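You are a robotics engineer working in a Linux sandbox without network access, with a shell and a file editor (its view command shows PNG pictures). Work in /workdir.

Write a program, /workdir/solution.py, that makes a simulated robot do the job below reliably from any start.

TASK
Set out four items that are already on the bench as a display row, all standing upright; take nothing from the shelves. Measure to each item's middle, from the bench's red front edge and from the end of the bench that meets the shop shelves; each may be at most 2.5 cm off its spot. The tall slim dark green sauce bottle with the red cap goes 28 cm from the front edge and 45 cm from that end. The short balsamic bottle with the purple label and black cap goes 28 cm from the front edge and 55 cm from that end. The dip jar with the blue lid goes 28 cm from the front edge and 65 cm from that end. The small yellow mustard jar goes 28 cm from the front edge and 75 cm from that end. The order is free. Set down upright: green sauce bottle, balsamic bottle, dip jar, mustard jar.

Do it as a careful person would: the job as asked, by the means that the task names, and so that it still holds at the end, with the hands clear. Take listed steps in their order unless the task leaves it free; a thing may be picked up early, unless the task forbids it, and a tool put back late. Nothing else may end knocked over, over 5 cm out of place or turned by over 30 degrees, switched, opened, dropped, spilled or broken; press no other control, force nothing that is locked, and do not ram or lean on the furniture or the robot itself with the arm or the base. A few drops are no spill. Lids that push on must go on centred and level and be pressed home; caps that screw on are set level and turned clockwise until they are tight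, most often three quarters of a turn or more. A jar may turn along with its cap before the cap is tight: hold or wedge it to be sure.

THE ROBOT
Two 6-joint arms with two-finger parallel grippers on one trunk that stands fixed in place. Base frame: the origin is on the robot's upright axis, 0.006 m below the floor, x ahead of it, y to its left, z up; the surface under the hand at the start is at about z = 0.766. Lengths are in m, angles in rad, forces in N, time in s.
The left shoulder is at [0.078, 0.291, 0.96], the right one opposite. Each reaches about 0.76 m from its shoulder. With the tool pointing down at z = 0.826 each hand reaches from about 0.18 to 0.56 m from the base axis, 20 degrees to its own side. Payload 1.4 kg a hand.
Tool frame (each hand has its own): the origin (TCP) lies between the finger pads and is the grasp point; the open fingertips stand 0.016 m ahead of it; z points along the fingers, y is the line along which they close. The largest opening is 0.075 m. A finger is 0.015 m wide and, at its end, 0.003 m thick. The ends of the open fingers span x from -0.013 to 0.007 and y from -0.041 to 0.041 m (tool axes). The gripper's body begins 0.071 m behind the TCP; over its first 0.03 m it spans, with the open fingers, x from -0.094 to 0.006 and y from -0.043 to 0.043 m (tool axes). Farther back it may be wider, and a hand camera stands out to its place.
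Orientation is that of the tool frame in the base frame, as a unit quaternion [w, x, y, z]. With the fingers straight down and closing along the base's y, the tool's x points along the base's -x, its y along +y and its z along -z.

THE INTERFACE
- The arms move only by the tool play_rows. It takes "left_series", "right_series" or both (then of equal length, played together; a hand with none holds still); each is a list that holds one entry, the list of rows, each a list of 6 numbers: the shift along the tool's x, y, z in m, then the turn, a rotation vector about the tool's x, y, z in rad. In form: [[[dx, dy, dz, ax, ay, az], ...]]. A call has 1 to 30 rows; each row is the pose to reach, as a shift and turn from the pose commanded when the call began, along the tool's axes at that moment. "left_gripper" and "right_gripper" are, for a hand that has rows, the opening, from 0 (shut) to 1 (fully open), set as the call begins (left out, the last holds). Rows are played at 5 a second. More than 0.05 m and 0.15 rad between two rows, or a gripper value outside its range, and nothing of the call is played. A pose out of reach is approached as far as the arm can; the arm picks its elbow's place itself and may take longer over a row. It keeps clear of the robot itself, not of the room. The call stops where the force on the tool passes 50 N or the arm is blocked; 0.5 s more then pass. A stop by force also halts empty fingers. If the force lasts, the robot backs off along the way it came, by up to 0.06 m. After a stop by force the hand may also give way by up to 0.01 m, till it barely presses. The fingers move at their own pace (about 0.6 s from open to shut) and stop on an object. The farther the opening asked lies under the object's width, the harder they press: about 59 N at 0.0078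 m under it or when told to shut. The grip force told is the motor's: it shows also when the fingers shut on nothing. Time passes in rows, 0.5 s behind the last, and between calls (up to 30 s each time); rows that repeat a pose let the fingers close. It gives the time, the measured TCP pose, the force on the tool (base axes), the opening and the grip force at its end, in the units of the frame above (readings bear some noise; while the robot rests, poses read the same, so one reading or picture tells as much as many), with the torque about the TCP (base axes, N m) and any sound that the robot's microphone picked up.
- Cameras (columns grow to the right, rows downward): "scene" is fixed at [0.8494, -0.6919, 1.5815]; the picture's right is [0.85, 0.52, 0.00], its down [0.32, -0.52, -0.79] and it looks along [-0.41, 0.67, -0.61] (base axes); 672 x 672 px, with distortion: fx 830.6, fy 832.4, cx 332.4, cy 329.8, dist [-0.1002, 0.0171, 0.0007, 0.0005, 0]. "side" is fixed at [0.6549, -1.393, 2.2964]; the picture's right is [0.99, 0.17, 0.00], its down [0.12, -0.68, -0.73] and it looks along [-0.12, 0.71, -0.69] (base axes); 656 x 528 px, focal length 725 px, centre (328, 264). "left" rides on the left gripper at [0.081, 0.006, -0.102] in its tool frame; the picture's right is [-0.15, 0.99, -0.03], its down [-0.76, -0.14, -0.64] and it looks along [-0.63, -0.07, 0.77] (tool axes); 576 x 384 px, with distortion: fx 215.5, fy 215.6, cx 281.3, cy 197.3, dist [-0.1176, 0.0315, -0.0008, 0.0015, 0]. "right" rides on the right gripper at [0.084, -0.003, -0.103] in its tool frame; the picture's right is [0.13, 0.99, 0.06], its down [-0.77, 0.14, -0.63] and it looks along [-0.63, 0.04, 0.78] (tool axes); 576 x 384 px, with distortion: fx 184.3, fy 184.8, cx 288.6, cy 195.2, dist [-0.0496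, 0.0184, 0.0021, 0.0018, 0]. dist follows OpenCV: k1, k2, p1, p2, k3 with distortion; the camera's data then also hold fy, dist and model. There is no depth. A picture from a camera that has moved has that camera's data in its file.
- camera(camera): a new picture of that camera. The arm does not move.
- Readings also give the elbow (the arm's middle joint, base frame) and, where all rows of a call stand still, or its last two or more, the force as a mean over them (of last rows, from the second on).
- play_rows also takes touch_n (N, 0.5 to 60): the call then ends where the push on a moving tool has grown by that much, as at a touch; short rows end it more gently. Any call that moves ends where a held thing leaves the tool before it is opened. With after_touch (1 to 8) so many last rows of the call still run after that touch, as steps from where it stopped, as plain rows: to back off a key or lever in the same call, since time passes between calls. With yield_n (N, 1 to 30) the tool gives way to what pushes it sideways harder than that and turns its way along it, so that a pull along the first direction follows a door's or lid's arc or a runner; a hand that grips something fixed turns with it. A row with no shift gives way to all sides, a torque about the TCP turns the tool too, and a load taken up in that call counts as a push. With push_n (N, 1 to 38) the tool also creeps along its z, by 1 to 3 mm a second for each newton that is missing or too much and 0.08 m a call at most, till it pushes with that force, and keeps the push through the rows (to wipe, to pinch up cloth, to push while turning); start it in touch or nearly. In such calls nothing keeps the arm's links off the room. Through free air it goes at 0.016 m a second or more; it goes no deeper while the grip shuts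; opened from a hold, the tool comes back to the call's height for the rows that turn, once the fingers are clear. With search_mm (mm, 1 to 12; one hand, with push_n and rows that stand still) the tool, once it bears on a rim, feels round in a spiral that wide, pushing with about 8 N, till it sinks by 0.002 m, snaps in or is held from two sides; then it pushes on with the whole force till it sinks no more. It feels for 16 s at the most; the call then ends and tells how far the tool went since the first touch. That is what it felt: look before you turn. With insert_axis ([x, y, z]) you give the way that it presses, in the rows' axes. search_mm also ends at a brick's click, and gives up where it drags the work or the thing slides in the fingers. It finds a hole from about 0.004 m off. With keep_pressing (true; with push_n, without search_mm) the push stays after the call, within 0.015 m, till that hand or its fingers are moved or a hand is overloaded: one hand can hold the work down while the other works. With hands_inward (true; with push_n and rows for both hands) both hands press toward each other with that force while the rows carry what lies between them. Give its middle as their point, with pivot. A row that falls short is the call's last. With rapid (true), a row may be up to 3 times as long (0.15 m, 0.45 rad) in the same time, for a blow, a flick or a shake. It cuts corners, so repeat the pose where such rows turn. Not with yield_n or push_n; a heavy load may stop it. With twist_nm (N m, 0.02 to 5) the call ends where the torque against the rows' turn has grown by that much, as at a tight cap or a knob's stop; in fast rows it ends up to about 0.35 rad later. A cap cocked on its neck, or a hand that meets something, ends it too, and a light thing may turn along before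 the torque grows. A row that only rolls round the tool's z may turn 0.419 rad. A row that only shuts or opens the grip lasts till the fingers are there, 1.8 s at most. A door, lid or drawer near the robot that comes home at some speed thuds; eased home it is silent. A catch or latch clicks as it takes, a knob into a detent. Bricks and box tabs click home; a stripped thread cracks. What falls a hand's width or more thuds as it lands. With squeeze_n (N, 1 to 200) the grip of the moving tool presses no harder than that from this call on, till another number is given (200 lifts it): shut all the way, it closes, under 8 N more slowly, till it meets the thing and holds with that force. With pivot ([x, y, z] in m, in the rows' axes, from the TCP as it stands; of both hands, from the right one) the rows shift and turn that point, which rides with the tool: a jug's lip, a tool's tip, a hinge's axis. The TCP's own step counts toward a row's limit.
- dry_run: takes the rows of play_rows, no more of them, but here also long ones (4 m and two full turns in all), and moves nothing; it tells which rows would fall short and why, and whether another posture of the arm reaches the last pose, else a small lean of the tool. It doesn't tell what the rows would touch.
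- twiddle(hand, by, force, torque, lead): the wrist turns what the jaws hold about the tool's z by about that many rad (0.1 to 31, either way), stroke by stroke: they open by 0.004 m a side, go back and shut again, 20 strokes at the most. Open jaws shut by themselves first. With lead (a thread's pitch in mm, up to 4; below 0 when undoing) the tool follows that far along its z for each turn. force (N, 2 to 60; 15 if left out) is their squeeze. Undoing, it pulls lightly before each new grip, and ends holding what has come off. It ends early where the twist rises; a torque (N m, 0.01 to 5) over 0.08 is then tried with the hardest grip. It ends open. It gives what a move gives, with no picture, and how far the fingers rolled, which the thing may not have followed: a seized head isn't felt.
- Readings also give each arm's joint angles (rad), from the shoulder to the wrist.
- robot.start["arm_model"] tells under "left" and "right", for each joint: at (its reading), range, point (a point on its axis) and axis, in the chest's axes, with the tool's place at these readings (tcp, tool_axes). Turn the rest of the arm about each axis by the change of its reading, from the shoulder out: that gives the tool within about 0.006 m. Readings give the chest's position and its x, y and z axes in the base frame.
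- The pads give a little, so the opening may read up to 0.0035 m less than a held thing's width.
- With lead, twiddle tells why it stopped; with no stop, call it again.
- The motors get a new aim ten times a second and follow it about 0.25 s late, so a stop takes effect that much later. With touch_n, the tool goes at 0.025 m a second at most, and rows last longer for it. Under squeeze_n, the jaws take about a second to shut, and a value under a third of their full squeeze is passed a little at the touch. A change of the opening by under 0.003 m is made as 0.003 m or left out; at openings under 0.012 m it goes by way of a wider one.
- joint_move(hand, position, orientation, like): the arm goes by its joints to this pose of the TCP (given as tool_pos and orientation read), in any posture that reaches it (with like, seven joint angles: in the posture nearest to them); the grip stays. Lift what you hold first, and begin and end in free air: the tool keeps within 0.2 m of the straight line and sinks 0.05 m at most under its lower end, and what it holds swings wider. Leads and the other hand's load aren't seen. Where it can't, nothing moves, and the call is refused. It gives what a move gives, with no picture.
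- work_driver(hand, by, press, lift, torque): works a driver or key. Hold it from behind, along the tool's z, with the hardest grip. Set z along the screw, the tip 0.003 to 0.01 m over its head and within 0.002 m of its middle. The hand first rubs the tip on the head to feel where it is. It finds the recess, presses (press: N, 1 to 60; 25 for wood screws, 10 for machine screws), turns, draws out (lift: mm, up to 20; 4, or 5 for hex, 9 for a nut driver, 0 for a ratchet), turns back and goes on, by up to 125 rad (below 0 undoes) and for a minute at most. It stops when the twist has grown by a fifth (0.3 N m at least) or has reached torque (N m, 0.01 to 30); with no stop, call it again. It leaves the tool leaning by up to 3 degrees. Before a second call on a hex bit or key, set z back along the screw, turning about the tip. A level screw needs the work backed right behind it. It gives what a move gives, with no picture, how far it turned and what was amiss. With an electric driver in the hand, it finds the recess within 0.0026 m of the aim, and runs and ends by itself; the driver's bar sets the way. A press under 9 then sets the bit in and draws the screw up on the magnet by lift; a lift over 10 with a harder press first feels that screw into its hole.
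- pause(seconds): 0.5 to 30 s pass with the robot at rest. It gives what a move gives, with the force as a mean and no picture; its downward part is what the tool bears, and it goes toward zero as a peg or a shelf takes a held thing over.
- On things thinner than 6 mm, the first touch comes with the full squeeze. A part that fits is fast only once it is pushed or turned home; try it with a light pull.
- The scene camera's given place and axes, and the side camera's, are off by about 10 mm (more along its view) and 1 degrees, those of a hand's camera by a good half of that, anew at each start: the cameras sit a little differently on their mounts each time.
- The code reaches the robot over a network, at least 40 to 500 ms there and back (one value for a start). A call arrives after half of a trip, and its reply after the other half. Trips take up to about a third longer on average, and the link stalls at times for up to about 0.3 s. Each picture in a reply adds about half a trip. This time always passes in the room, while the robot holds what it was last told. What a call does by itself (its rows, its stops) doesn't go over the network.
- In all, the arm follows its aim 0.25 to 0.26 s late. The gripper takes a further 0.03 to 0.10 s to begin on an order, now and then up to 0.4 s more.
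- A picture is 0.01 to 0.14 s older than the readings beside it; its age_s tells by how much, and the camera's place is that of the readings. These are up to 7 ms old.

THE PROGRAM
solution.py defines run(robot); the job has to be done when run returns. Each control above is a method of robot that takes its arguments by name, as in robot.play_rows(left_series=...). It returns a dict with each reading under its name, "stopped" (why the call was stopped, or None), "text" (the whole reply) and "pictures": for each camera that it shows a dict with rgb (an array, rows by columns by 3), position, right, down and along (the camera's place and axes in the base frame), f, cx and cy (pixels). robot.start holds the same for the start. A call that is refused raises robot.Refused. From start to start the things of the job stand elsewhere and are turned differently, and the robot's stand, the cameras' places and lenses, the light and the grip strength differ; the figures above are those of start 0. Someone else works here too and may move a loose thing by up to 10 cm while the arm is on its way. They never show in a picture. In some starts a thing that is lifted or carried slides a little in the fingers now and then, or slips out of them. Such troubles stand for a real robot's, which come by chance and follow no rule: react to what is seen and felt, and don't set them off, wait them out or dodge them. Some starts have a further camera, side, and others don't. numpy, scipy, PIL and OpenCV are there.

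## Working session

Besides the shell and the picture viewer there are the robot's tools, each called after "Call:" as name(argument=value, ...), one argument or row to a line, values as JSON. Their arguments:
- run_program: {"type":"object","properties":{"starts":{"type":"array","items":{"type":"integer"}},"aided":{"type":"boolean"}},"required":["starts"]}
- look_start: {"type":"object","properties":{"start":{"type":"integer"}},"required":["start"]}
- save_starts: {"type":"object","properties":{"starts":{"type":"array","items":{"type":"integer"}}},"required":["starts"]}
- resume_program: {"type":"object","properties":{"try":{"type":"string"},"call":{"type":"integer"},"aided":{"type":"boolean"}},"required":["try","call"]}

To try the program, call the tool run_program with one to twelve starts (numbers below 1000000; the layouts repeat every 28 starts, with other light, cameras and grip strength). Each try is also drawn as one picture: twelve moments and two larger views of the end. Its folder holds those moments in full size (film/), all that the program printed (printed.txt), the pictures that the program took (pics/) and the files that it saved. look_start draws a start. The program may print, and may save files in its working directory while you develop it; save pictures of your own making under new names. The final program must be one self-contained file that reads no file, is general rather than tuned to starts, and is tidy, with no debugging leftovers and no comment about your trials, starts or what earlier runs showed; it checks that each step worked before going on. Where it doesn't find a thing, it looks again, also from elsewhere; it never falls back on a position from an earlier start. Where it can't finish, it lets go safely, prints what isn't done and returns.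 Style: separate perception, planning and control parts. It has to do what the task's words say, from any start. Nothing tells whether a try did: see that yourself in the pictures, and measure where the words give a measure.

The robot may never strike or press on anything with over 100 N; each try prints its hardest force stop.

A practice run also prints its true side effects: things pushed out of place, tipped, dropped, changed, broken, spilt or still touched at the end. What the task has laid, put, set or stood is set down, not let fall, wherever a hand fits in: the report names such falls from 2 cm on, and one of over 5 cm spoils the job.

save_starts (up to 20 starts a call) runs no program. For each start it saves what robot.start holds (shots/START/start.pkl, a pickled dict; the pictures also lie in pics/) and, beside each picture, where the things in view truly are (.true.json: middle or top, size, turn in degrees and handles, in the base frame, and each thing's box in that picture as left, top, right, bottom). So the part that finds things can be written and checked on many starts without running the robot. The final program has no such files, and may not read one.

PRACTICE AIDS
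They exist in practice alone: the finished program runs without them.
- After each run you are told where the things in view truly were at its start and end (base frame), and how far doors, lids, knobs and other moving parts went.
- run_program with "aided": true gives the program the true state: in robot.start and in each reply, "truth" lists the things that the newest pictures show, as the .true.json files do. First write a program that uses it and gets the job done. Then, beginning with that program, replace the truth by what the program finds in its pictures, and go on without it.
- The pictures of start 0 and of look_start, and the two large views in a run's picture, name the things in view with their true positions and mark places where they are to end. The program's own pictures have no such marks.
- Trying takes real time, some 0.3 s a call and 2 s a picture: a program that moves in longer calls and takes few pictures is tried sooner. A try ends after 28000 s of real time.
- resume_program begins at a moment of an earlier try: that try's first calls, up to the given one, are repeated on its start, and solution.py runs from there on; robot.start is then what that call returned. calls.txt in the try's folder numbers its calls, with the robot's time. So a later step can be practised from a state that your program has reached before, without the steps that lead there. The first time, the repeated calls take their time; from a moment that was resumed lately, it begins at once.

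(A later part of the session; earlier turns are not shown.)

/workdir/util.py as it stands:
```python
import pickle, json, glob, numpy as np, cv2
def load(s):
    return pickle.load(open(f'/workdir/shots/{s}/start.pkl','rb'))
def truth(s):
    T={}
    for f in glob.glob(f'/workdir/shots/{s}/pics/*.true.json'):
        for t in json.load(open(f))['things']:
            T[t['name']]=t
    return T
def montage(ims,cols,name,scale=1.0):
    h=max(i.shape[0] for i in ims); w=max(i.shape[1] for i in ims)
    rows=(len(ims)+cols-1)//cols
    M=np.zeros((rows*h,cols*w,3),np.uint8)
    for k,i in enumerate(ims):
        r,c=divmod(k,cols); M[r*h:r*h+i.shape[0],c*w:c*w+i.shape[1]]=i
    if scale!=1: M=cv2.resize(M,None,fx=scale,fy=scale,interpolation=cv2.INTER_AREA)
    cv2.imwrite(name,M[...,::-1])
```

View /workdir/pics/scene0.png

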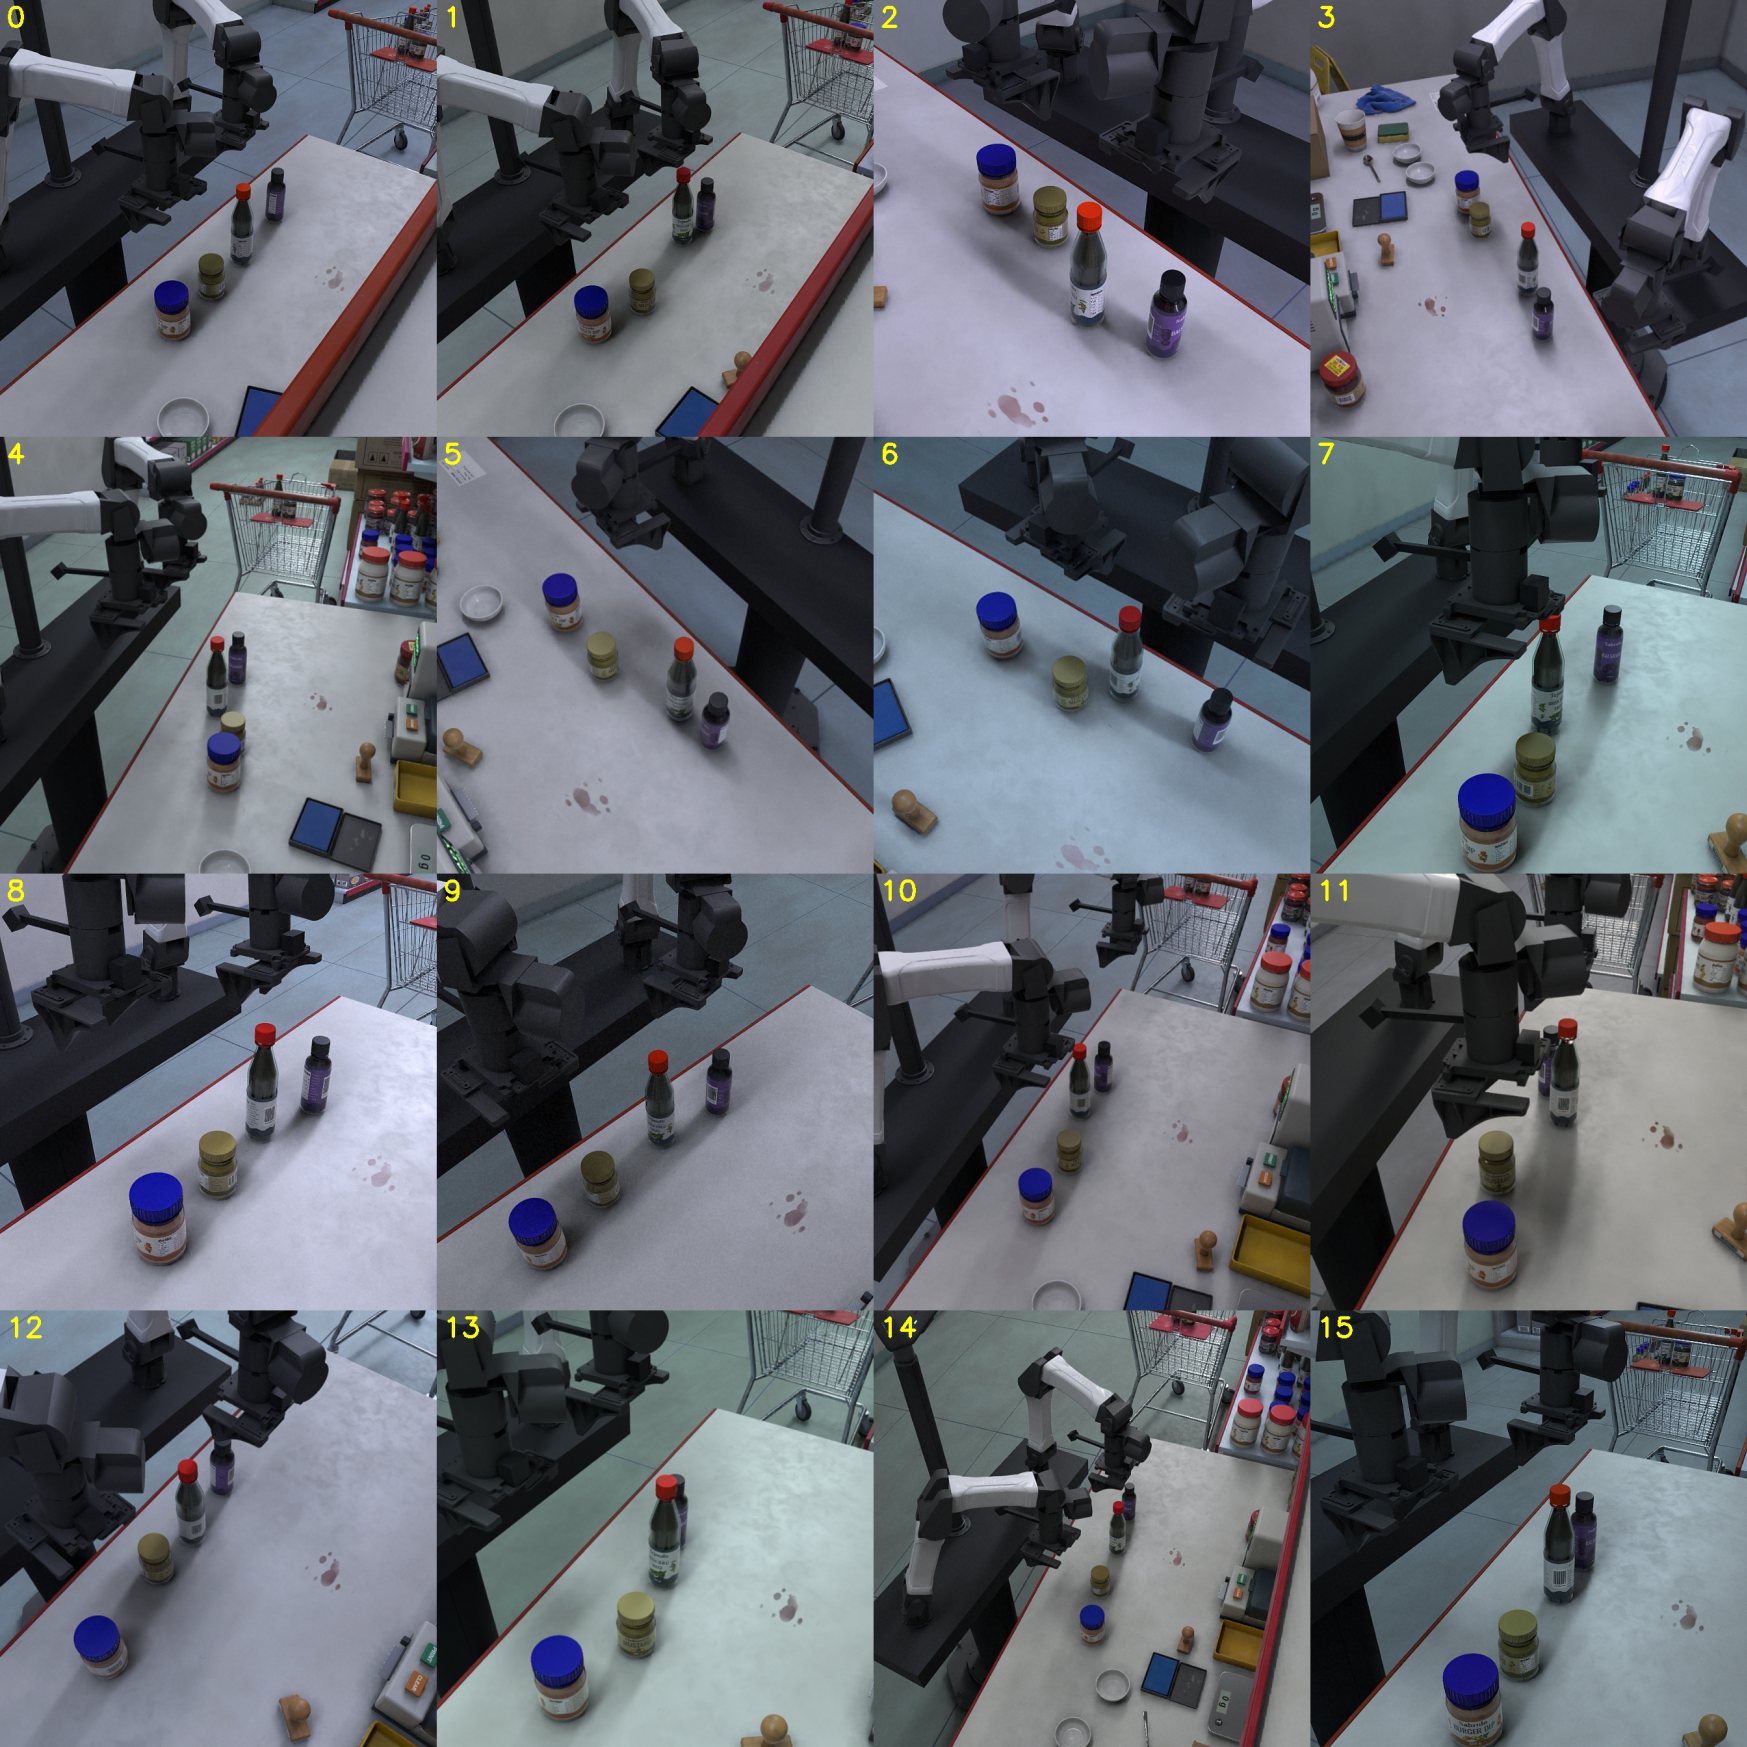

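View /workdir/pics/side0.png

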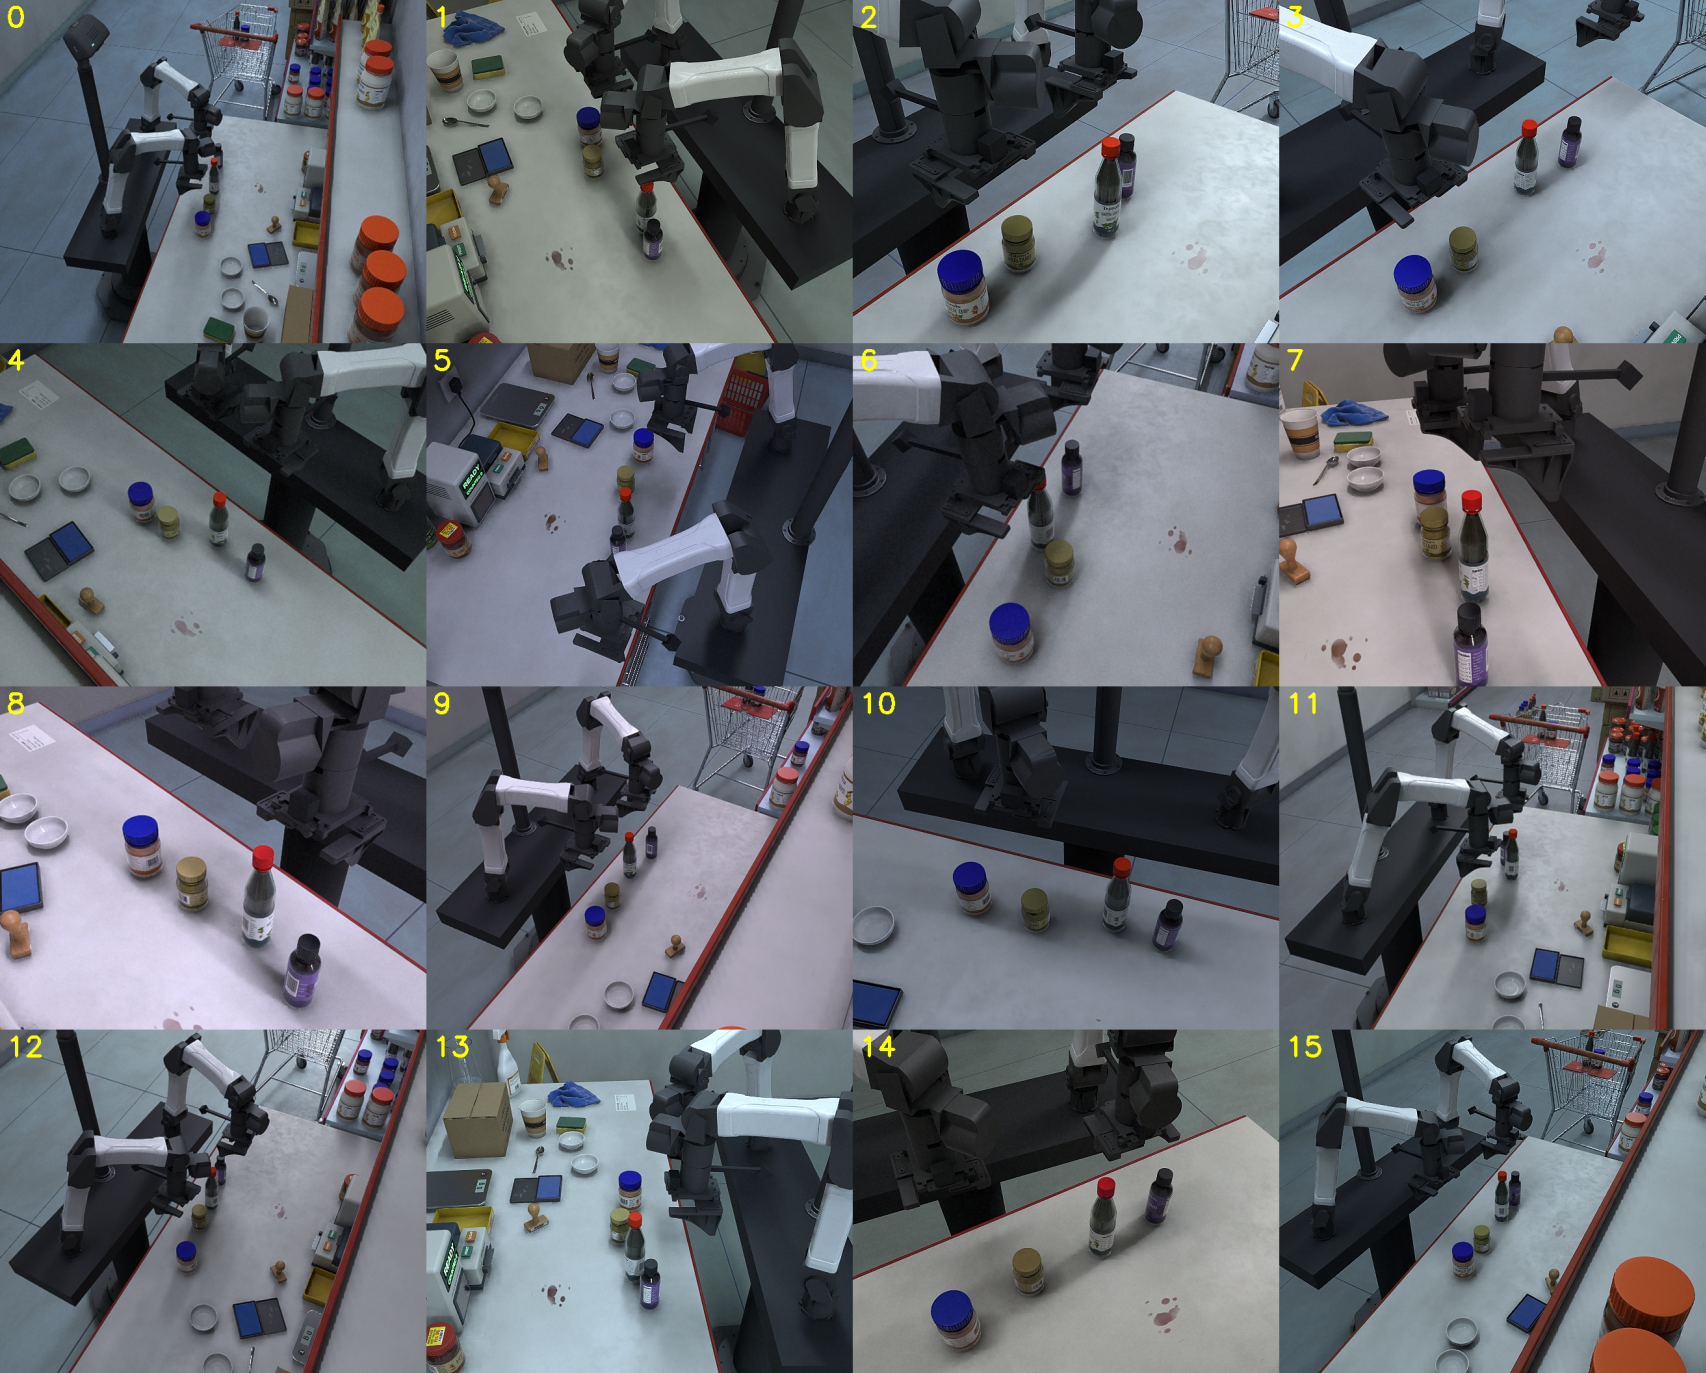

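View /workdir/pics/left0.png

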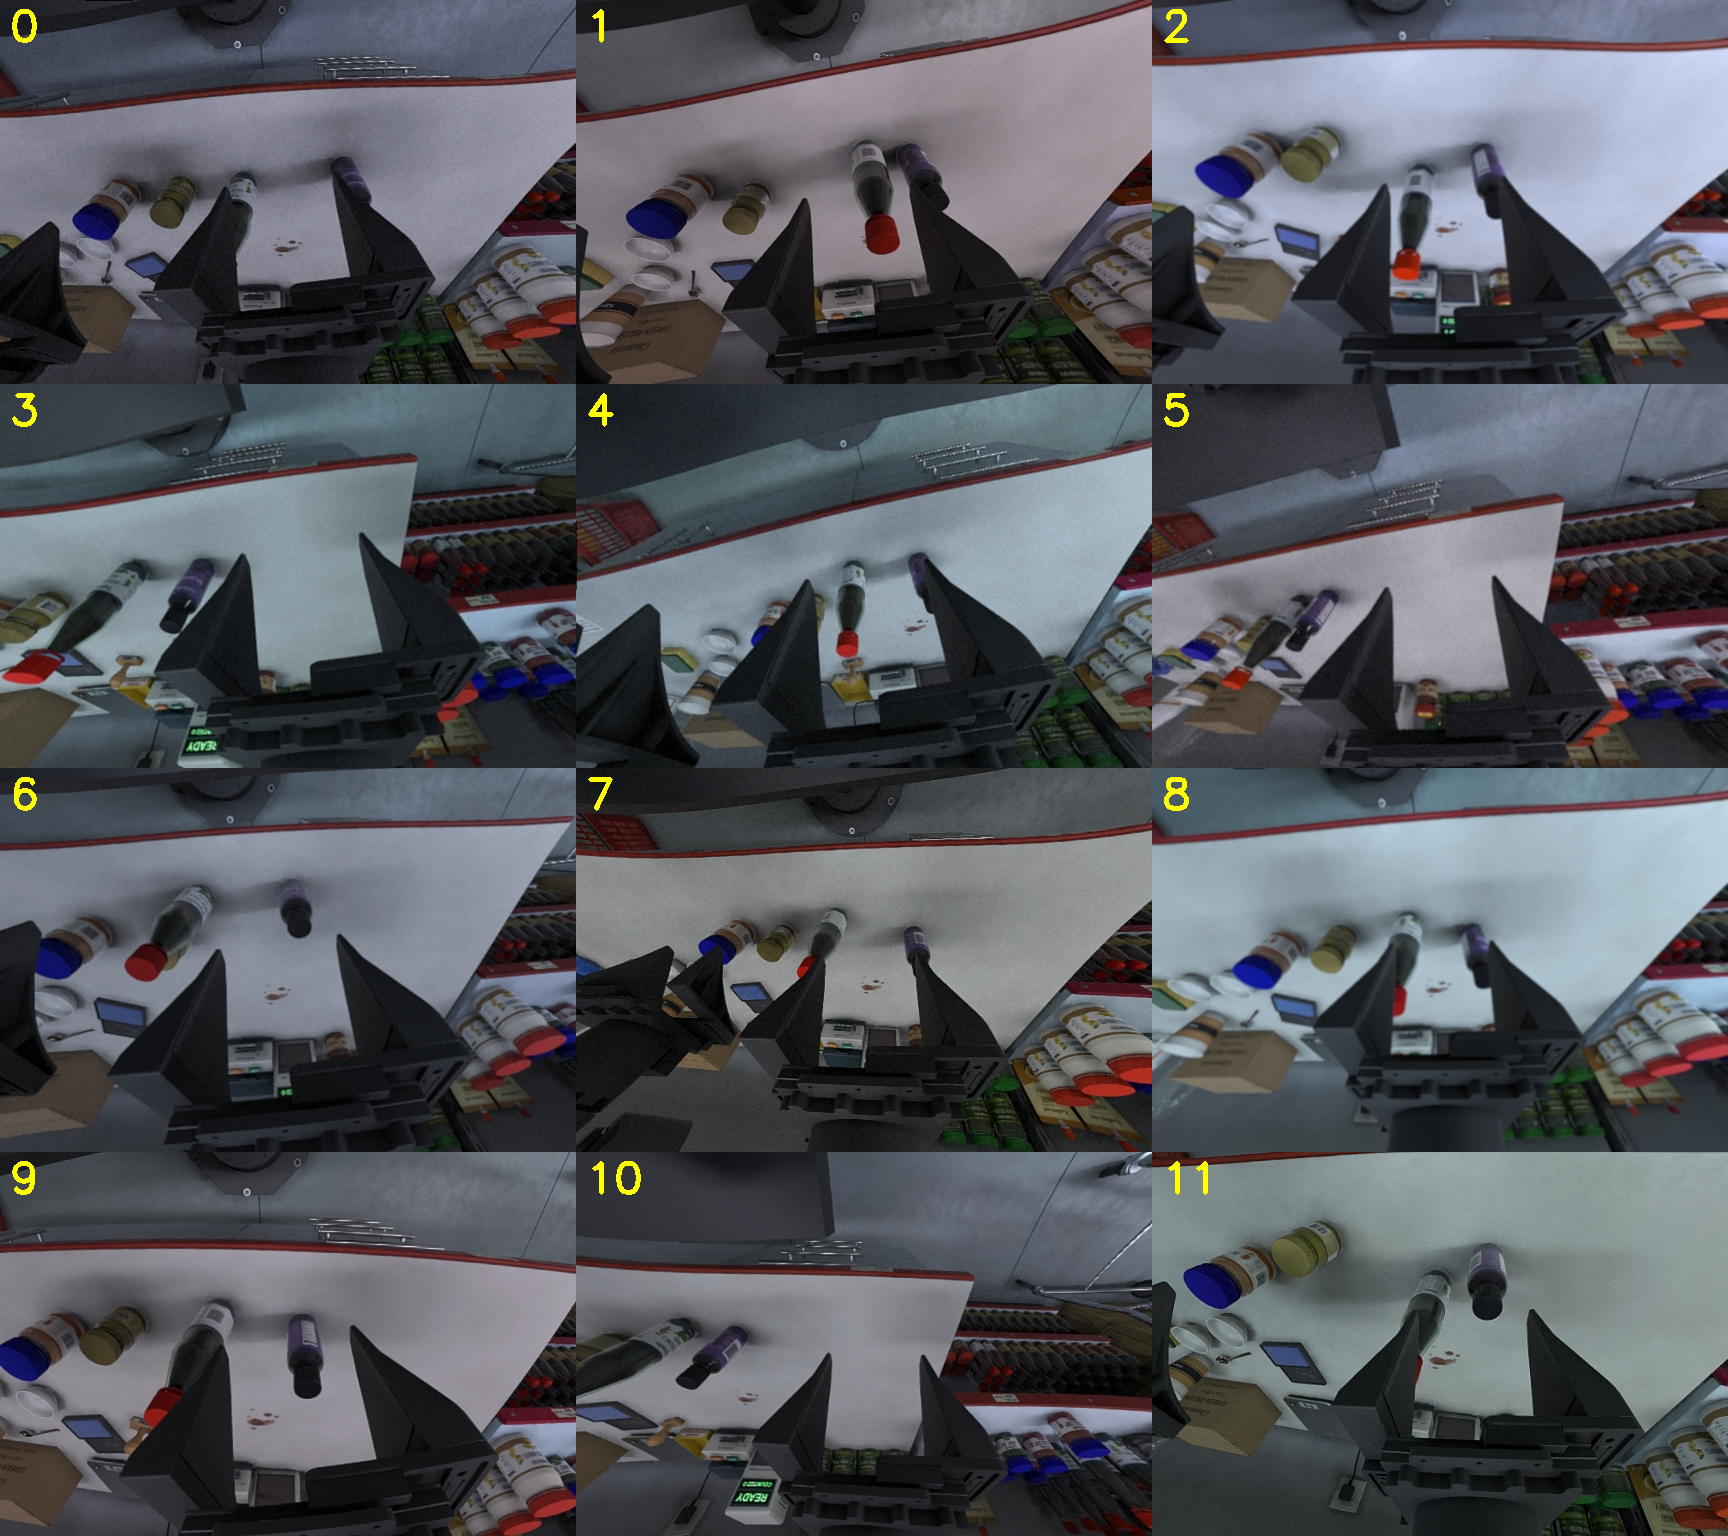

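```bash
cd /workdir; python3 -c "
from util import *
a=load(8)['pictures']['scene']['rgb'][200:620,170:540]
b=load(2)['pictures']['scene']['rgb'][190:610,130:500]
c=load(7)['pictures']['scene']['rgb'][0:420,60:430]
d=load(11)['pictures']['scene']['rgb'][0:420,60:430]
montage([cv2.resize(((i/255.)**0.7*255).astype(np.uint8),None,fx=2,fy=2,interpolation=cv2.INTER_CUBIC) for i in (a,b,c,d)],2,'pics/a.png')
for s in range(32):
    d=load(s); print(s,d['left_tool_pos'],d['right_tool_pos'],d['left_orientation'],d['pictures']['left']['f'],d['pictures']['right']['f'], d['pictures']['side'].get('dist'))
"
```

```text
0 [0.2959, 0.153, 0.9742] [0.3137, -0.1105, 0.974] [-0.002, -0.001, 1.0, -0.003] 215.5 184.3 None
1 [0.3113, 0.1176, 0.9697] [0.2977, -0.1493, 0.9688] [0.0, 0.002, 1.0, -0.002] 198.9 209.4 None
2 [0.2937, 0.1571, 0.9752] [0.3064, -0.1245, 0.975] [-0.003, 0.0, 1.0, -0.002] 194.9 191.6 None
3 [0.2523, 0.4759, 0.959] [0.3072, -0.1273, 0.9611] [-0.001, 0.0, 1.0, 0.004] 214.4 224.1 None
4 [0.2511, 0.105, 1.0238] [0.2469, -0.1137, 1.0252] [-0.001, 0.002, 1.0, -0.003] 211.8 202.1 None
5 [0.2498, 0.4777, 0.9751] [0.3126, -0.1124, 0.9761] [-0.001, -0.001, 1.0, 0.005] 189.0 210.4 None
6 [0.2771, 0.1833, 1.0151] [0.2632, -0.068, 0.972] [-0.002, -0.001, 1.0, -0.004] 204.2 201.4 None
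7 [0.2974, 0.147, 1.029] [0.3174, -0.1038, 0.9692] [-0.002, 0.002, 1.0, -0.004] 182.9 193.0 None
8 [0.3309, 0.2101, 0.9745] [0.2666, -0.0531, 1.0132] [-0.008, 0.001, 1.0, 0.001] 184.9 205.8 None
9 [0.3043, 0.1363, 0.9752] [0.2839, -0.1758, 1.0102] [-0.001, 0.0, 1.0, -0.001] 235.4 214.4 None
10 [0.247, 0.4753, 0.9717] [0.2642, -0.0681, 1.0102] [-0.003, -0.002, 1.0, 0.006] 182.9 199.4 None
11 [0.3265, 0.2202, 0.9592] [0.3233, -0.0855, 0.9599] [-0.003, 0.001, 1.0, 0.002] 223.7 205.6 None
12 [0.3228, 0.2286, 0.9772] [0.2649, -0.0645, 0.9778] [0.001, 0.0, 1.0, 0.003] 199.9 190.0 None
13 [0.2793, 0.1808, 1.0002] [0.2682, -0.054, 0.9761] [-0.002, 0.0, 1.0, -0.003] 200.2 198.4 None
14 [0.2985, 0.2581, 0.9731] [0.2708, -0.0397, 0.9733] [0.001, 0.0, 1.0, -0.001] 174.3 209.1 None
15 [0.3189, 0.2321, 0.96] [0.2665, -0.0588, 0.9601] [0.001, -0.001, 1.0, -0.004] 207.5 199.0 None
16 [0.3389, 0.2005, 0.9662] [0.2562, -0.0909, 1.0166] [-0.002, -0.001, 1.0, -0.003] 204.0 174.2 None
17 [0.3453, 0.1897, 0.9675] [0.3161, -0.104, 0.9678] [-0.002, -0.001, 1.0, -0.002] 202.1 204.0 None
18 [0.2976, 0.1518, 0.973] [0.3204, -0.0917, 0.9727] [0.002, 0.0, 1.0, -0.005] 182.7 229.3 None
19 [0.3461, 0.1921, 0.9738] [0.3169, -0.1063, 0.9739] [0.004, 0.0, 1.0, 0.002] 202.2 178.3 None
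20 [0.3141, 0.1009, 0.9777] [0.2847, -0.1716, 1.0205] [-0.009, 0.003, 1.0, 0.002] 183.1 195.2 None
21 [0.298, 0.1476, 1.002] [0.3016, -0.1401, 1.0018] [-0.005, 0.001, 1.0, 0.006] 228.2 219.3 None
22 [0.3088, 0.1218, 1.0021] [0.3021, -0.1418, 0.964] [-0.003, 0.003, 1.0, -0.003] 208.6 216.2 None
23 [0.2467, 0.4811, 0.979] [0.2581, -0.0847, 1.0155] [-0.002, -0.002, 1.0, 0.007] 225.9 181.3 None
24 [0.3191, 0.2338, 1.0313] [0.2649, -0.0787, 1.0244] [0.003, 0.002, 1.0, 0.003] 226.1 215.6 None
25 [0.298, 0.1485, 0.9652] [0.3026, -0.1361, 0.9644] [0.0, -0.001, 1.0, -0.005] 167.2 224.8 None
26 [0.3425, 0.1955, 0.9737] [0.3103, -0.1233, 0.9739] [-0.001, 0.0, 1.0, -0.001] 188.1 209.6 None
27 [0.3085, 0.1264, 0.9622] [0.3086, -0.1229, 0.9613] [0.002, 0.002, 1.0, -0.006] 214.1 187.4 None
28 [0.2916, 0.1608, 1.0147] [0.3031, -0.1366, 0.9736] [-0.002, 0.0, 1.0, -0.003] 198.2 207.9 None
29 [0.2933, 0.1614, 1.0309] [0.2977, -0.1492, 0.9689] [0.003, 0.002, 1.0, 0.002] 189.9 231.9 None
30 [0.2971, 0.1508, 0.9751] [0.3156, -0.0992, 0.9749] [-0.003, 0.0, 1.0, -0.002] 218.1 203.8 None
31 [0.2973, 0.1526, 0.9856] [0.3243, -0.0821, 0.9608] [0.003, 0.001, 1.0, 0.002] 220.6 236.4 None
```

View /workdir/pics/a.png

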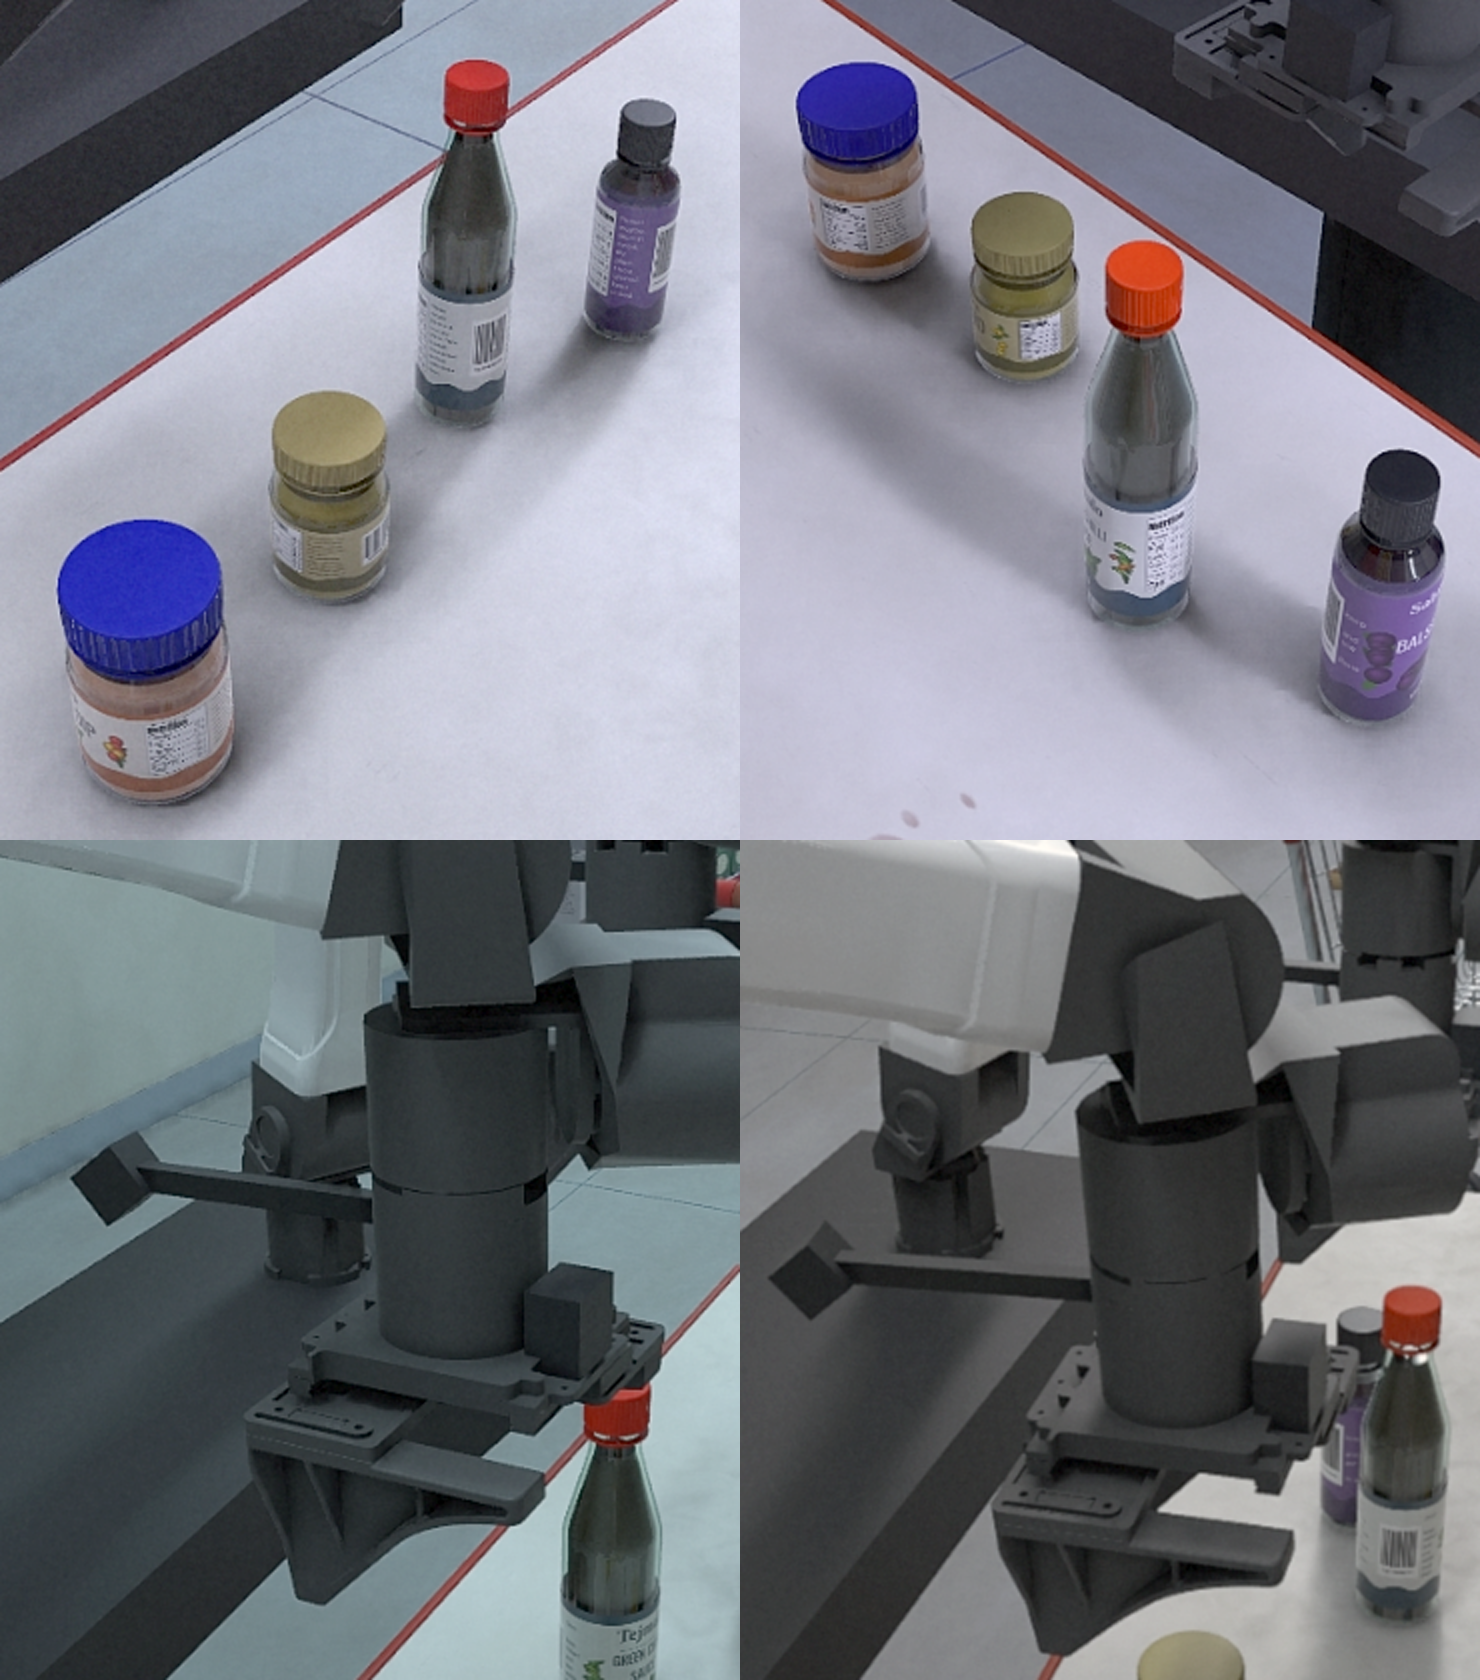

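```bash
cd /workdir; cat > kin.py <<'E'
import numpy as np
from scipy.spatial.transform import Rotation as Rot

def unit(v):
    v = np.asarray(v, float)
    return v / np.linalg.norm(v, axis=-1, keepdims=True)

def turn(v):
    return Rot.from_rotvec(v).as_matrix()

def pose(R, p):
    T = np.eye(4); T[:3, :3] = R; T[:3, 3] = p
    return T

def tool_axes(heading, lean):
    c, s = np.cos(lean), np.sin(lean)
    return turn([0, 0, heading]) @ np.array([[-c, 0, s], [0, 1, 0], [-s, 0, -c]])

class Kin:
    J = [0, 1, 3, 4, 5, 6]
    def __init__(self, m, chest_p, chest_axes):
        C = np.array(chest_axes, float).T
        self.q0 = np.array(m['at'])[self.J]
        self.lo, self.hi = np.array(m['range'])[self.J].T
        self.pt = np.array(m['point'])[self.J] @ C.T + chest_p
        self.ax = unit(np.array(m['axis'])[self.J] @ C.T)
        self.T0 = pose(Rot.from_matrix(C @ np.array(m['tool_axes']).T).as_matrix(), C @ m['tcp'] + chest_p)
    def fk(self, q):
        R, t = np.eye(3), np.zeros(3); pts = []; axs = []
        for Ri, p, a in zip(turn(self.ax * (q - self.q0)[:, None]), self.pt, self.ax):
            pts.append(R @ p + t); axs.append(R @ a)
            t = t + R @ (p - Ri @ p); R = R @ Ri
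        return pose(R, t) @ self.T0, np.array(pts), np.array(axs)
    def ik(self, T, q):
        q = np.array(q, float)
        for _ in range(40):
            F, p, a = self.fk(q)
            e = np.r_[T[:3, 3] - F[:3, 3], 0.2 * Rot.from_matrix(T[:3, :3] @ F[:3, :3].T).as_rotvec()]
            if np.linalg.norm(e) < 3e-4: return q
            Jm = np.c_[np.cross(a, F[:3, 3] - p), 0.2 * a].T
            d = np.linalg.solve(Jm.T @ Jm + 1e-4 * np.eye(6), Jm.T @ e)
            q = np.clip(q + d * min(1, 0.5 / np.abs(d).max()), self.lo, self.hi)
        return None
E
python3 -c "
from util import *; from kin import *
np.set_printoptions(precision=2,suppress=True,linewidth=200)
d=load(0)
K=Kin(d['arm_model']['right'],np.array(d['chest position']),d['chest axes'])
print(K.fk(K.q0)[0])
for z in (0.81,0.9,1.0):
  print('z',z)
  for lean in (0,15,25,35,45,60,75):
    ok=[]
    for r in np.arange(0.15,0.8,0.01):
        q=K.ik(pose(tool_axes(0,np.radians(lean)),[0.06+r,-0.3,z]),K.q0)
        if q is not None: ok.append((r,q))
    print('  lean',lean,'%.2f'%ok[0][0],ok[0][1],'%.2f'%ok[-1][0],ok[-1][1])
# goal radii
for s in range(28):
    T=truth(s); b=T.get('stocking bench') or truth(s+28).get('stocking bench') if s<4 else T.get('stocking bench')
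    if not b: continue
    a=np.radians(b['yaw']); u=np.array([np.cos(a),np.sin(a)]); n=np.array([-u[1],u[0]])
    c=np.array(b['top'][:2])-0.8*u-0.525*n
    G=[c+0.28*n+k*u for k in (.45,.55,.65,.75)]
    P=[np.array(T[k]['centre'][:2]) for k in ['green chilli sauce bottle','balsamic bottle','burger dip jar','mustard jar']]
    S=[np.array([.06,y]) for y in (.3,.3,-.3,-.3)]
    print(s,'corner',c,'goal r',np.array([np.linalg.norm(g-x) for g,x in zip(G,S)]),'item r',np.array([np.linalg.norm(g-x) for g,x in zip(P,S)]),'bench coords',np.array([[(p-c)@n,(p-c)@u] for p in P]).ravel(), [np.array([(np.array(T[k]['centre'][:2])-c)@v for v in (n,u)]) for k in ('tasting dish','rubber stamp') if k in T])
"
```

```text
[[-1.   -0.   -0.    0.31]
 [-0.    1.    0.01 -0.11]
 [ 0.    0.01 -1.    0.97]
 [ 0.    0.    0.    1.  ]]
z 0.81
  lean 0 0.15 [ 0.   -0.03  2.6   0.57  1.57 -0.  ] 0.48 [ 0.    1.27  0.5   1.37  1.57 -0.  ]
  lean 15 0.15 [-0.   -0.34  2.82  0.41  1.57 -0.  ] 0.54 [ 0.    1.22  0.58  1.08  1.57 -0.  ]
  lean 25 0.15 [-0.   -0.58  2.95  0.34  1.57 -0.  ] 0.59 [ 0.    1.34  0.36  1.    1.57 -0.  ]
  lean 35 0.17 [ 0.   -0.68  3.05  0.17  1.57  0.  ] 0.63 [ 0.    1.32  0.46  0.75  1.57 -0.  ]
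  lean 45 0.23 [-0.   -0.32  3.04 -0.37  1.57 -0.  ] 0.67 [ 0.    1.37  0.45  0.54  1.57 -0.  ]
  lean 60 0.30 [ 0.    0.22  3.02 -1.14  1.57 -0.  ] 0.72 [ 0.    1.46  0.44  0.2   1.57 -0.  ]
  lean 75 0.41 [ 0.    0.67  2.69 -1.53  1.57 -0.  ] 0.75 [ 0.    1.52  0.53 -0.21  1.57 -0.  ]
z 0.9
  lean 0 0.15 [ 0.   -0.26  2.37  1.03  1.57 -0.  ] 0.45 [ 0.    1.02  0.62  1.5   1.57 -0.  ]
  lean 15 0.15 [-0.   -0.55  2.53  0.9   1.57 -0.  ] 0.52 [ 0.    1.11  0.43  1.34  1.57 -0.  ]
  lean 25 0.15 [-0.   -0.77  2.63  0.84  1.57 -0.  ] 0.56 [ 0.    1.06  0.56  1.08  1.57 -0.  ]
  lean 35 0.15 [ 0.   -1.01  2.73  0.8   1.57  0.  ] 0.61 [ 0.    1.16  0.42  0.95  1.57 -0.  ]
  lean 45 0.15 [ 0.   -1.28  2.83  0.8   1.57  0.  ] 0.65 [ 0.    1.15  0.53  0.67  1.57 -0.  ]
  lean 60 0.18 [ 0.   -1.52  2.99  0.63  1.57  0.  ] 0.71 [ 0.    1.27  0.46  0.36  1.57 -0.  ]
  lean 75 0.32 [ 0.   -0.21  3.03 -0.99  1.57 -0.  ] 0.75 [ 0.    1.35  0.52 -0.04  1.57 -0.  ]
z 1.0
  lean 0 0.15 [-0.   -0.29  2.    1.44  1.57 -0.  ] 0.35 [ 0.    0.5   1.12  1.52  1.57 -0.  ]
  lean 15 0.15 [ 0.   -0.54  2.12  1.3   1.57 -0.  ] 0.46 [ 0.    0.79  0.63  1.46  1.57 -0.  ]
  lean 25 0.15 [-0.   -0.71  2.21  1.2   1.57 -0.  ] 0.51 [ 0.    0.84  0.56  1.3   1.57 -0.  ]
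  lean 35 0.15 [-0.   -0.89  2.31  1.11  1.57 -0.  ] 0.56 [ 0.    0.89  0.54  1.11  1.57 -0.  ]
  lean 45 0.15 [ 0.   -1.08  2.41  1.02  1.57  0.  ] 0.61 [ 0.    0.95  0.52  0.89  1.57 -0.  ]
  lean 60 0.15 [ 0.01 -1.38  2.56  0.92  1.58  0.  ] 0.68 [ 0.    1.07  0.45  0.57  1.57 -0.  ]
  lean 75 0.19 [ 0.   -1.53  2.78  0.59  1.57  0.  ] 0.73 [ 0.    1.13  0.55  0.15  1.57 -0.  ]
0 corner [0.3  0.66] goal r [0.5  0.53 0.56 0.51] item r [0.42 0.35 0.37 0.43] bench coords [0.15 0.58 0.13 0.41 0.16 0.82 0.16 0.69] [array([0.31, 0.97]), array([0.44, 0.73])]
1 corner [0.25 0.63] goal r [0.48 0.51 0.53 0.49] item r [0.35 0.34 0.33 0.41] bench coords [0.13 0.5  0.14 0.43 0.14 0.82 0.17 0.72] [array([0.26, 1.  ]), array([0.43, 0.75])]
3 corner [0.26 0.64] goal r [0.46 0.49 0.51 0.46] item r [0.33 0.31 0.34 0.39] bench coords [0.13 0.49 0.14 0.36 0.18 0.82 0.18 0.71] [array([0.3, 1.1]), array([0.42, 0.7 ])]
4 corner [0.26 0.65] goal r [0.5  0.53 0.59 0.55] item r [0.43 0.38 0.45 0.47] bench coords [0.13 0.61 0.14 0.48 0.2  0.82 0.19 0.72] []
5 corner [0.27 0.65] goal r [0.5  0.53 0.59 0.54] item r [0.39 0.36 0.42 0.48] bench coords [0.13 0.55 0.12 0.47 0.18 0.84 0.18 0.7 ] [array([0.29, 0.96])]
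6 corner [0.23 0.67] goal r [0.45 0.47 0.53 0.48] item r [0.35 0.27 0.32 0.43] bench coords [0.1  0.61 0.1  0.46 0.14 0.83 0.16 0.67] [array([0.3 , 1.01]), array([0.45, 0.73])]
7 corner [0.25 0.63] goal r [0.47 0.5  0.52 0.47] item r [0.39 0.36 0.34 0.4 ] bench coords [0.14 0.57 0.18 0.41 0.17 0.82 0.18 0.71] [array([0.29, 1.  ]), array([0.43, 0.71])]
9 corner [0.33 0.6 ] goal r [0.54 0.57 0.53 0.49] item r [0.41 0.37 0.32 0.36] bench coords [0.1  0.56 0.11 0.44 0.13 0.83 0.12 0.71] [array([0.32, 0.99]), array([0.38, 0.77])]
10 corner [0.22 0.65] goal r [0.44 0.47 0.51 0.46] item r [0.32 0.29 0.31 0.39] bench coords [0.11 0.54 0.13 0.44 0.15 0.83 0.16 0.69] [array([0.27, 0.99])]
11 corner [0.22 0.67] goal r [0.45 0.48 0.55 0.5 ] item r [0.37 0.3  0.35 0.4 ] bench coords [0.17 0.51 0.13 0.44 0.15 0.83 0.11 0.68] [array([0.3 , 0.99]), array([0.46, 0.7 ])]
12 corner [0.17 0.7 ] goal r [0.42 0.45 0.57 0.52] item r [0.32 0.25 0.36 0.43] bench coords [0.12 0.59 0.1  0.47 0.15 0.85 0.11 0.68] [array([0.28, 1.  ]), array([0.43, 0.75])]
13 corner [0.23 0.67] goal r [0.49 0.52 0.61 0.57] item r [0.41 0.35 0.43 0.51] bench coords [0.16 0.55 0.13 0.46 0.15 0.81 0.18 0.68] [array([0.27, 0.99])]
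14 corner [0.14 0.72] goal r [0.42 0.44 0.6  0.55] item r [0.34 0.3  0.45 0.49] bench coords [0.17 0.54 0.16 0.4  0.21 0.84 0.18 0.7 ] [array([0.31, 0.97]), array([0.45, 0.78])]
16 corner [0.22 0.67] goal r [0.48 0.51 0.6  0.55] item r [0.4  0.3  0.42 0.48] bench coords [0.12 0.62 0.11 0.38 0.16 0.82 0.15 0.68] [array([0.29, 0.95])]
17 corner [0.19 0.62] goal r [0.44 0.48 0.5  0.46] item r [0.41 0.32 0.33 0.38] bench coords [0.15 0.61 0.15 0.46 0.16 0.81 0.18 0.71] [array([0.27, 1.01]), array([0.43, 0.75])]
18 corner [0.27 0.64] goal r [0.5  0.53 0.56 0.52] item r [0.39 0.35 0.42 0.47] bench coords [0.13 0.56 0.12 0.47 0.21 0.84 0.19 0.68] [array([0.27, 1.  ]), array([0.4 , 0.71])]
19 corner [0.29 0.68] goal r [0.48 0.5  0.56 0.5 ] item r [0.37 0.38 0.35 0.39] bench coords [0.13 0.56 0.17 0.5  0.15 0.84 0.12 0.73] [array([0.31, 0.99]), array([0.41, 0.75])]
20 corner [0.28 0.62] goal r [0.47 0.5  0.49 0.43] item r [0.38 0.34 0.27 0.35] bench coords [0.12 0.58 0.15 0.46 0.13 0.82 0.14 0.7 ] [array([0.3 , 0.96]), array([0.42, 0.73])]
21 corner [0.25 0.63] goal r [0.47 0.5  0.52 0.47] item r [0.41 0.32 0.34 0.35] bench coords [0.15 0.59 0.12 0.46 0.17 0.81 0.13 0.73] [array([0.26, 1.11]), array([0.45, 0.72])]
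22 corner [0.24 0.63] goal r [0.46 0.5  0.52 0.47] item r [0.37 0.36 0.29 0.39] bench coords [0.13 0.56 0.16 0.49 0.13 0.85 0.16 0.7 ] [array([0.3 , 1.11]), array([0.46, 0.71])]
23 corner [0.33 0.69] goal r [0.51 0.52 0.57 0.51] item r [0.41 0.38 0.36 0.46] bench coords [0.15 0.58 0.15 0.49 0.15 0.82 0.17 0.7 ] [array([0.3 , 0.97]), array([0.39, 0.77])]
24 corner [0.15 0.64] goal r [0.42 0.46 0.54 0.5 ] item r [0.35 0.28 0.36 0.4 ] bench coords [0.12 0.58 0.14 0.4  0.15 0.8  0.14 0.7 ] [array([0.29, 0.96])]
25 corner [0.31 0.65] goal r [0.51 0.54 0.56 0.51] item r [0.41 0.41 0.38 0.43] bench coords [0.15 0.55 0.18 0.45 0.17 0.82 0.15 0.7 ] [array([0.27, 1.02])]
26 corner [0.27 0.68] goal r [0.5  0.53 0.6  0.56] item r [0.4  0.35 0.43 0.48] bench coords [0.11 0.59 0.13 0.42 0.18 0.84 0.16 0.69] [array([0.28, 0.98])]
27 corner [0.3  0.66] goal r [0.48 0.51 0.53 0.47] item r [0.38 0.34 0.36 0.41] bench coords [0.16 0.51 0.14 0.41 0.2  0.82 0.17 0.69] [array([0.26, 1.  ]), array([0.41, 0.75])]
```

```bash
cd /workdir; cp kin.py solution.py; cat >> solution.py <<'E'

import pickle, time
def read_pose(r, h):
    w, x, y, z = r[h + '_orientation']
    return pose(Rot.from_quat([x, y, z, w]).as_matrix(), r[h + '_tool_pos'])

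def between(A, B, step=0.04, ang=0.12):
    rv = Rot.from_matrix(B[:3, :3] @ A[:3, :3].T).as_rotvec()
    n = int(max(np.linalg.norm(B[:3, 3] - A[:3, 3]) / step, np.linalg.norm(rv) / ang)) + 1
    return [pose(turn(rv * t) @ A[:3, :3], A[:3, 3] * (1 - t) + B[:3, 3] * t) for t in np.arange(1, n + 1) / n]

def run(robot):
    r = robot.start
    cmd = {h: read_pose(r, h) for h in ('left', 'right')}
    log = [dict(r, cmd=dict(cmd))]
    def go(targets, **kw):
        P = {h: between(cmd[h], T) for h, T in targets.items()}
        n = max(map(len, P.values())) + 2
        for h in P:
            P[h] += [P[h][-1]] * (n - len(P[h]))
            D = [np.linalg.inv(cmd[h]) @ T for T in P[h]]
            kw[h + '_series'] = [[[*d[:3, 3], *Rot.from_matrix(d[:3, :3]).as_rotvec()] for d in D]]
            cmd[h] = P[h][-1]
        t = time.time()
        r = robot.play_rows(**kw)
        print('play', r['t'], r['stopped'], list(r['pictures']), round(time.time() - t, 1))
        if len(log) == 1: print(r['text'], list(r))
        for h in targets:
            M = read_pose(r, h)
            print('  ', h, (M[:3, 3] - cmd[h][:3, 3]).round(4), np.degrees(Rot.from_matrix(M[:3, :3] @ cmd[h][:3, :3].T).as_rotvec()).round(2), r[h + '_force'])
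        for h in targets:
            if h not in r['pictures']:
                c = robot.camera(camera=h)
                if len(log) == 1: print(c['text'], list(c))
                r['pictures'][h] = c['pictures'][h]
        log.append(dict(r, cmd=dict(cmd)))
    d = np.radians
    L = [(0.27, 0.2, 1.05, -20, 5), (0.25, 0.45, 1.05, 0, 5), (0.3, 0.45, 1.08, 20, 15), (0.3, 0.4, 1.08, -30, 15), (0.35, 0.3, 1.1, -20, 25),
         (0.35, 0.2, 1.08, 0, 40), (0.3, 0.3, 1.05, 0, 40), (0.3, 0.2, 1.05, -30, 25), (0.25, 0.45, 1.0, 0, 0)]
    for k, (x, y, z, hd, ln) in enumerate(L):
        g = {2: 0.5, 3: 0.0}.get(k, 1.0)
        go({'left': pose(tool_axes(d(hd), d(ln)), [x, y, z]), 'right': pose(tool_axes(d(-hd), d(ln)), [x, -y + 0.03, z])}, left_gripper=g, right_gripper=g)
    for c in ('scene', 'side'):
        log[-1]['pictures'][c] = robot.camera(camera=c)['pictures'][c]
    pickle.dump(log, open('log.pkl', 'wb'))
E
```

```text
(no output)
```

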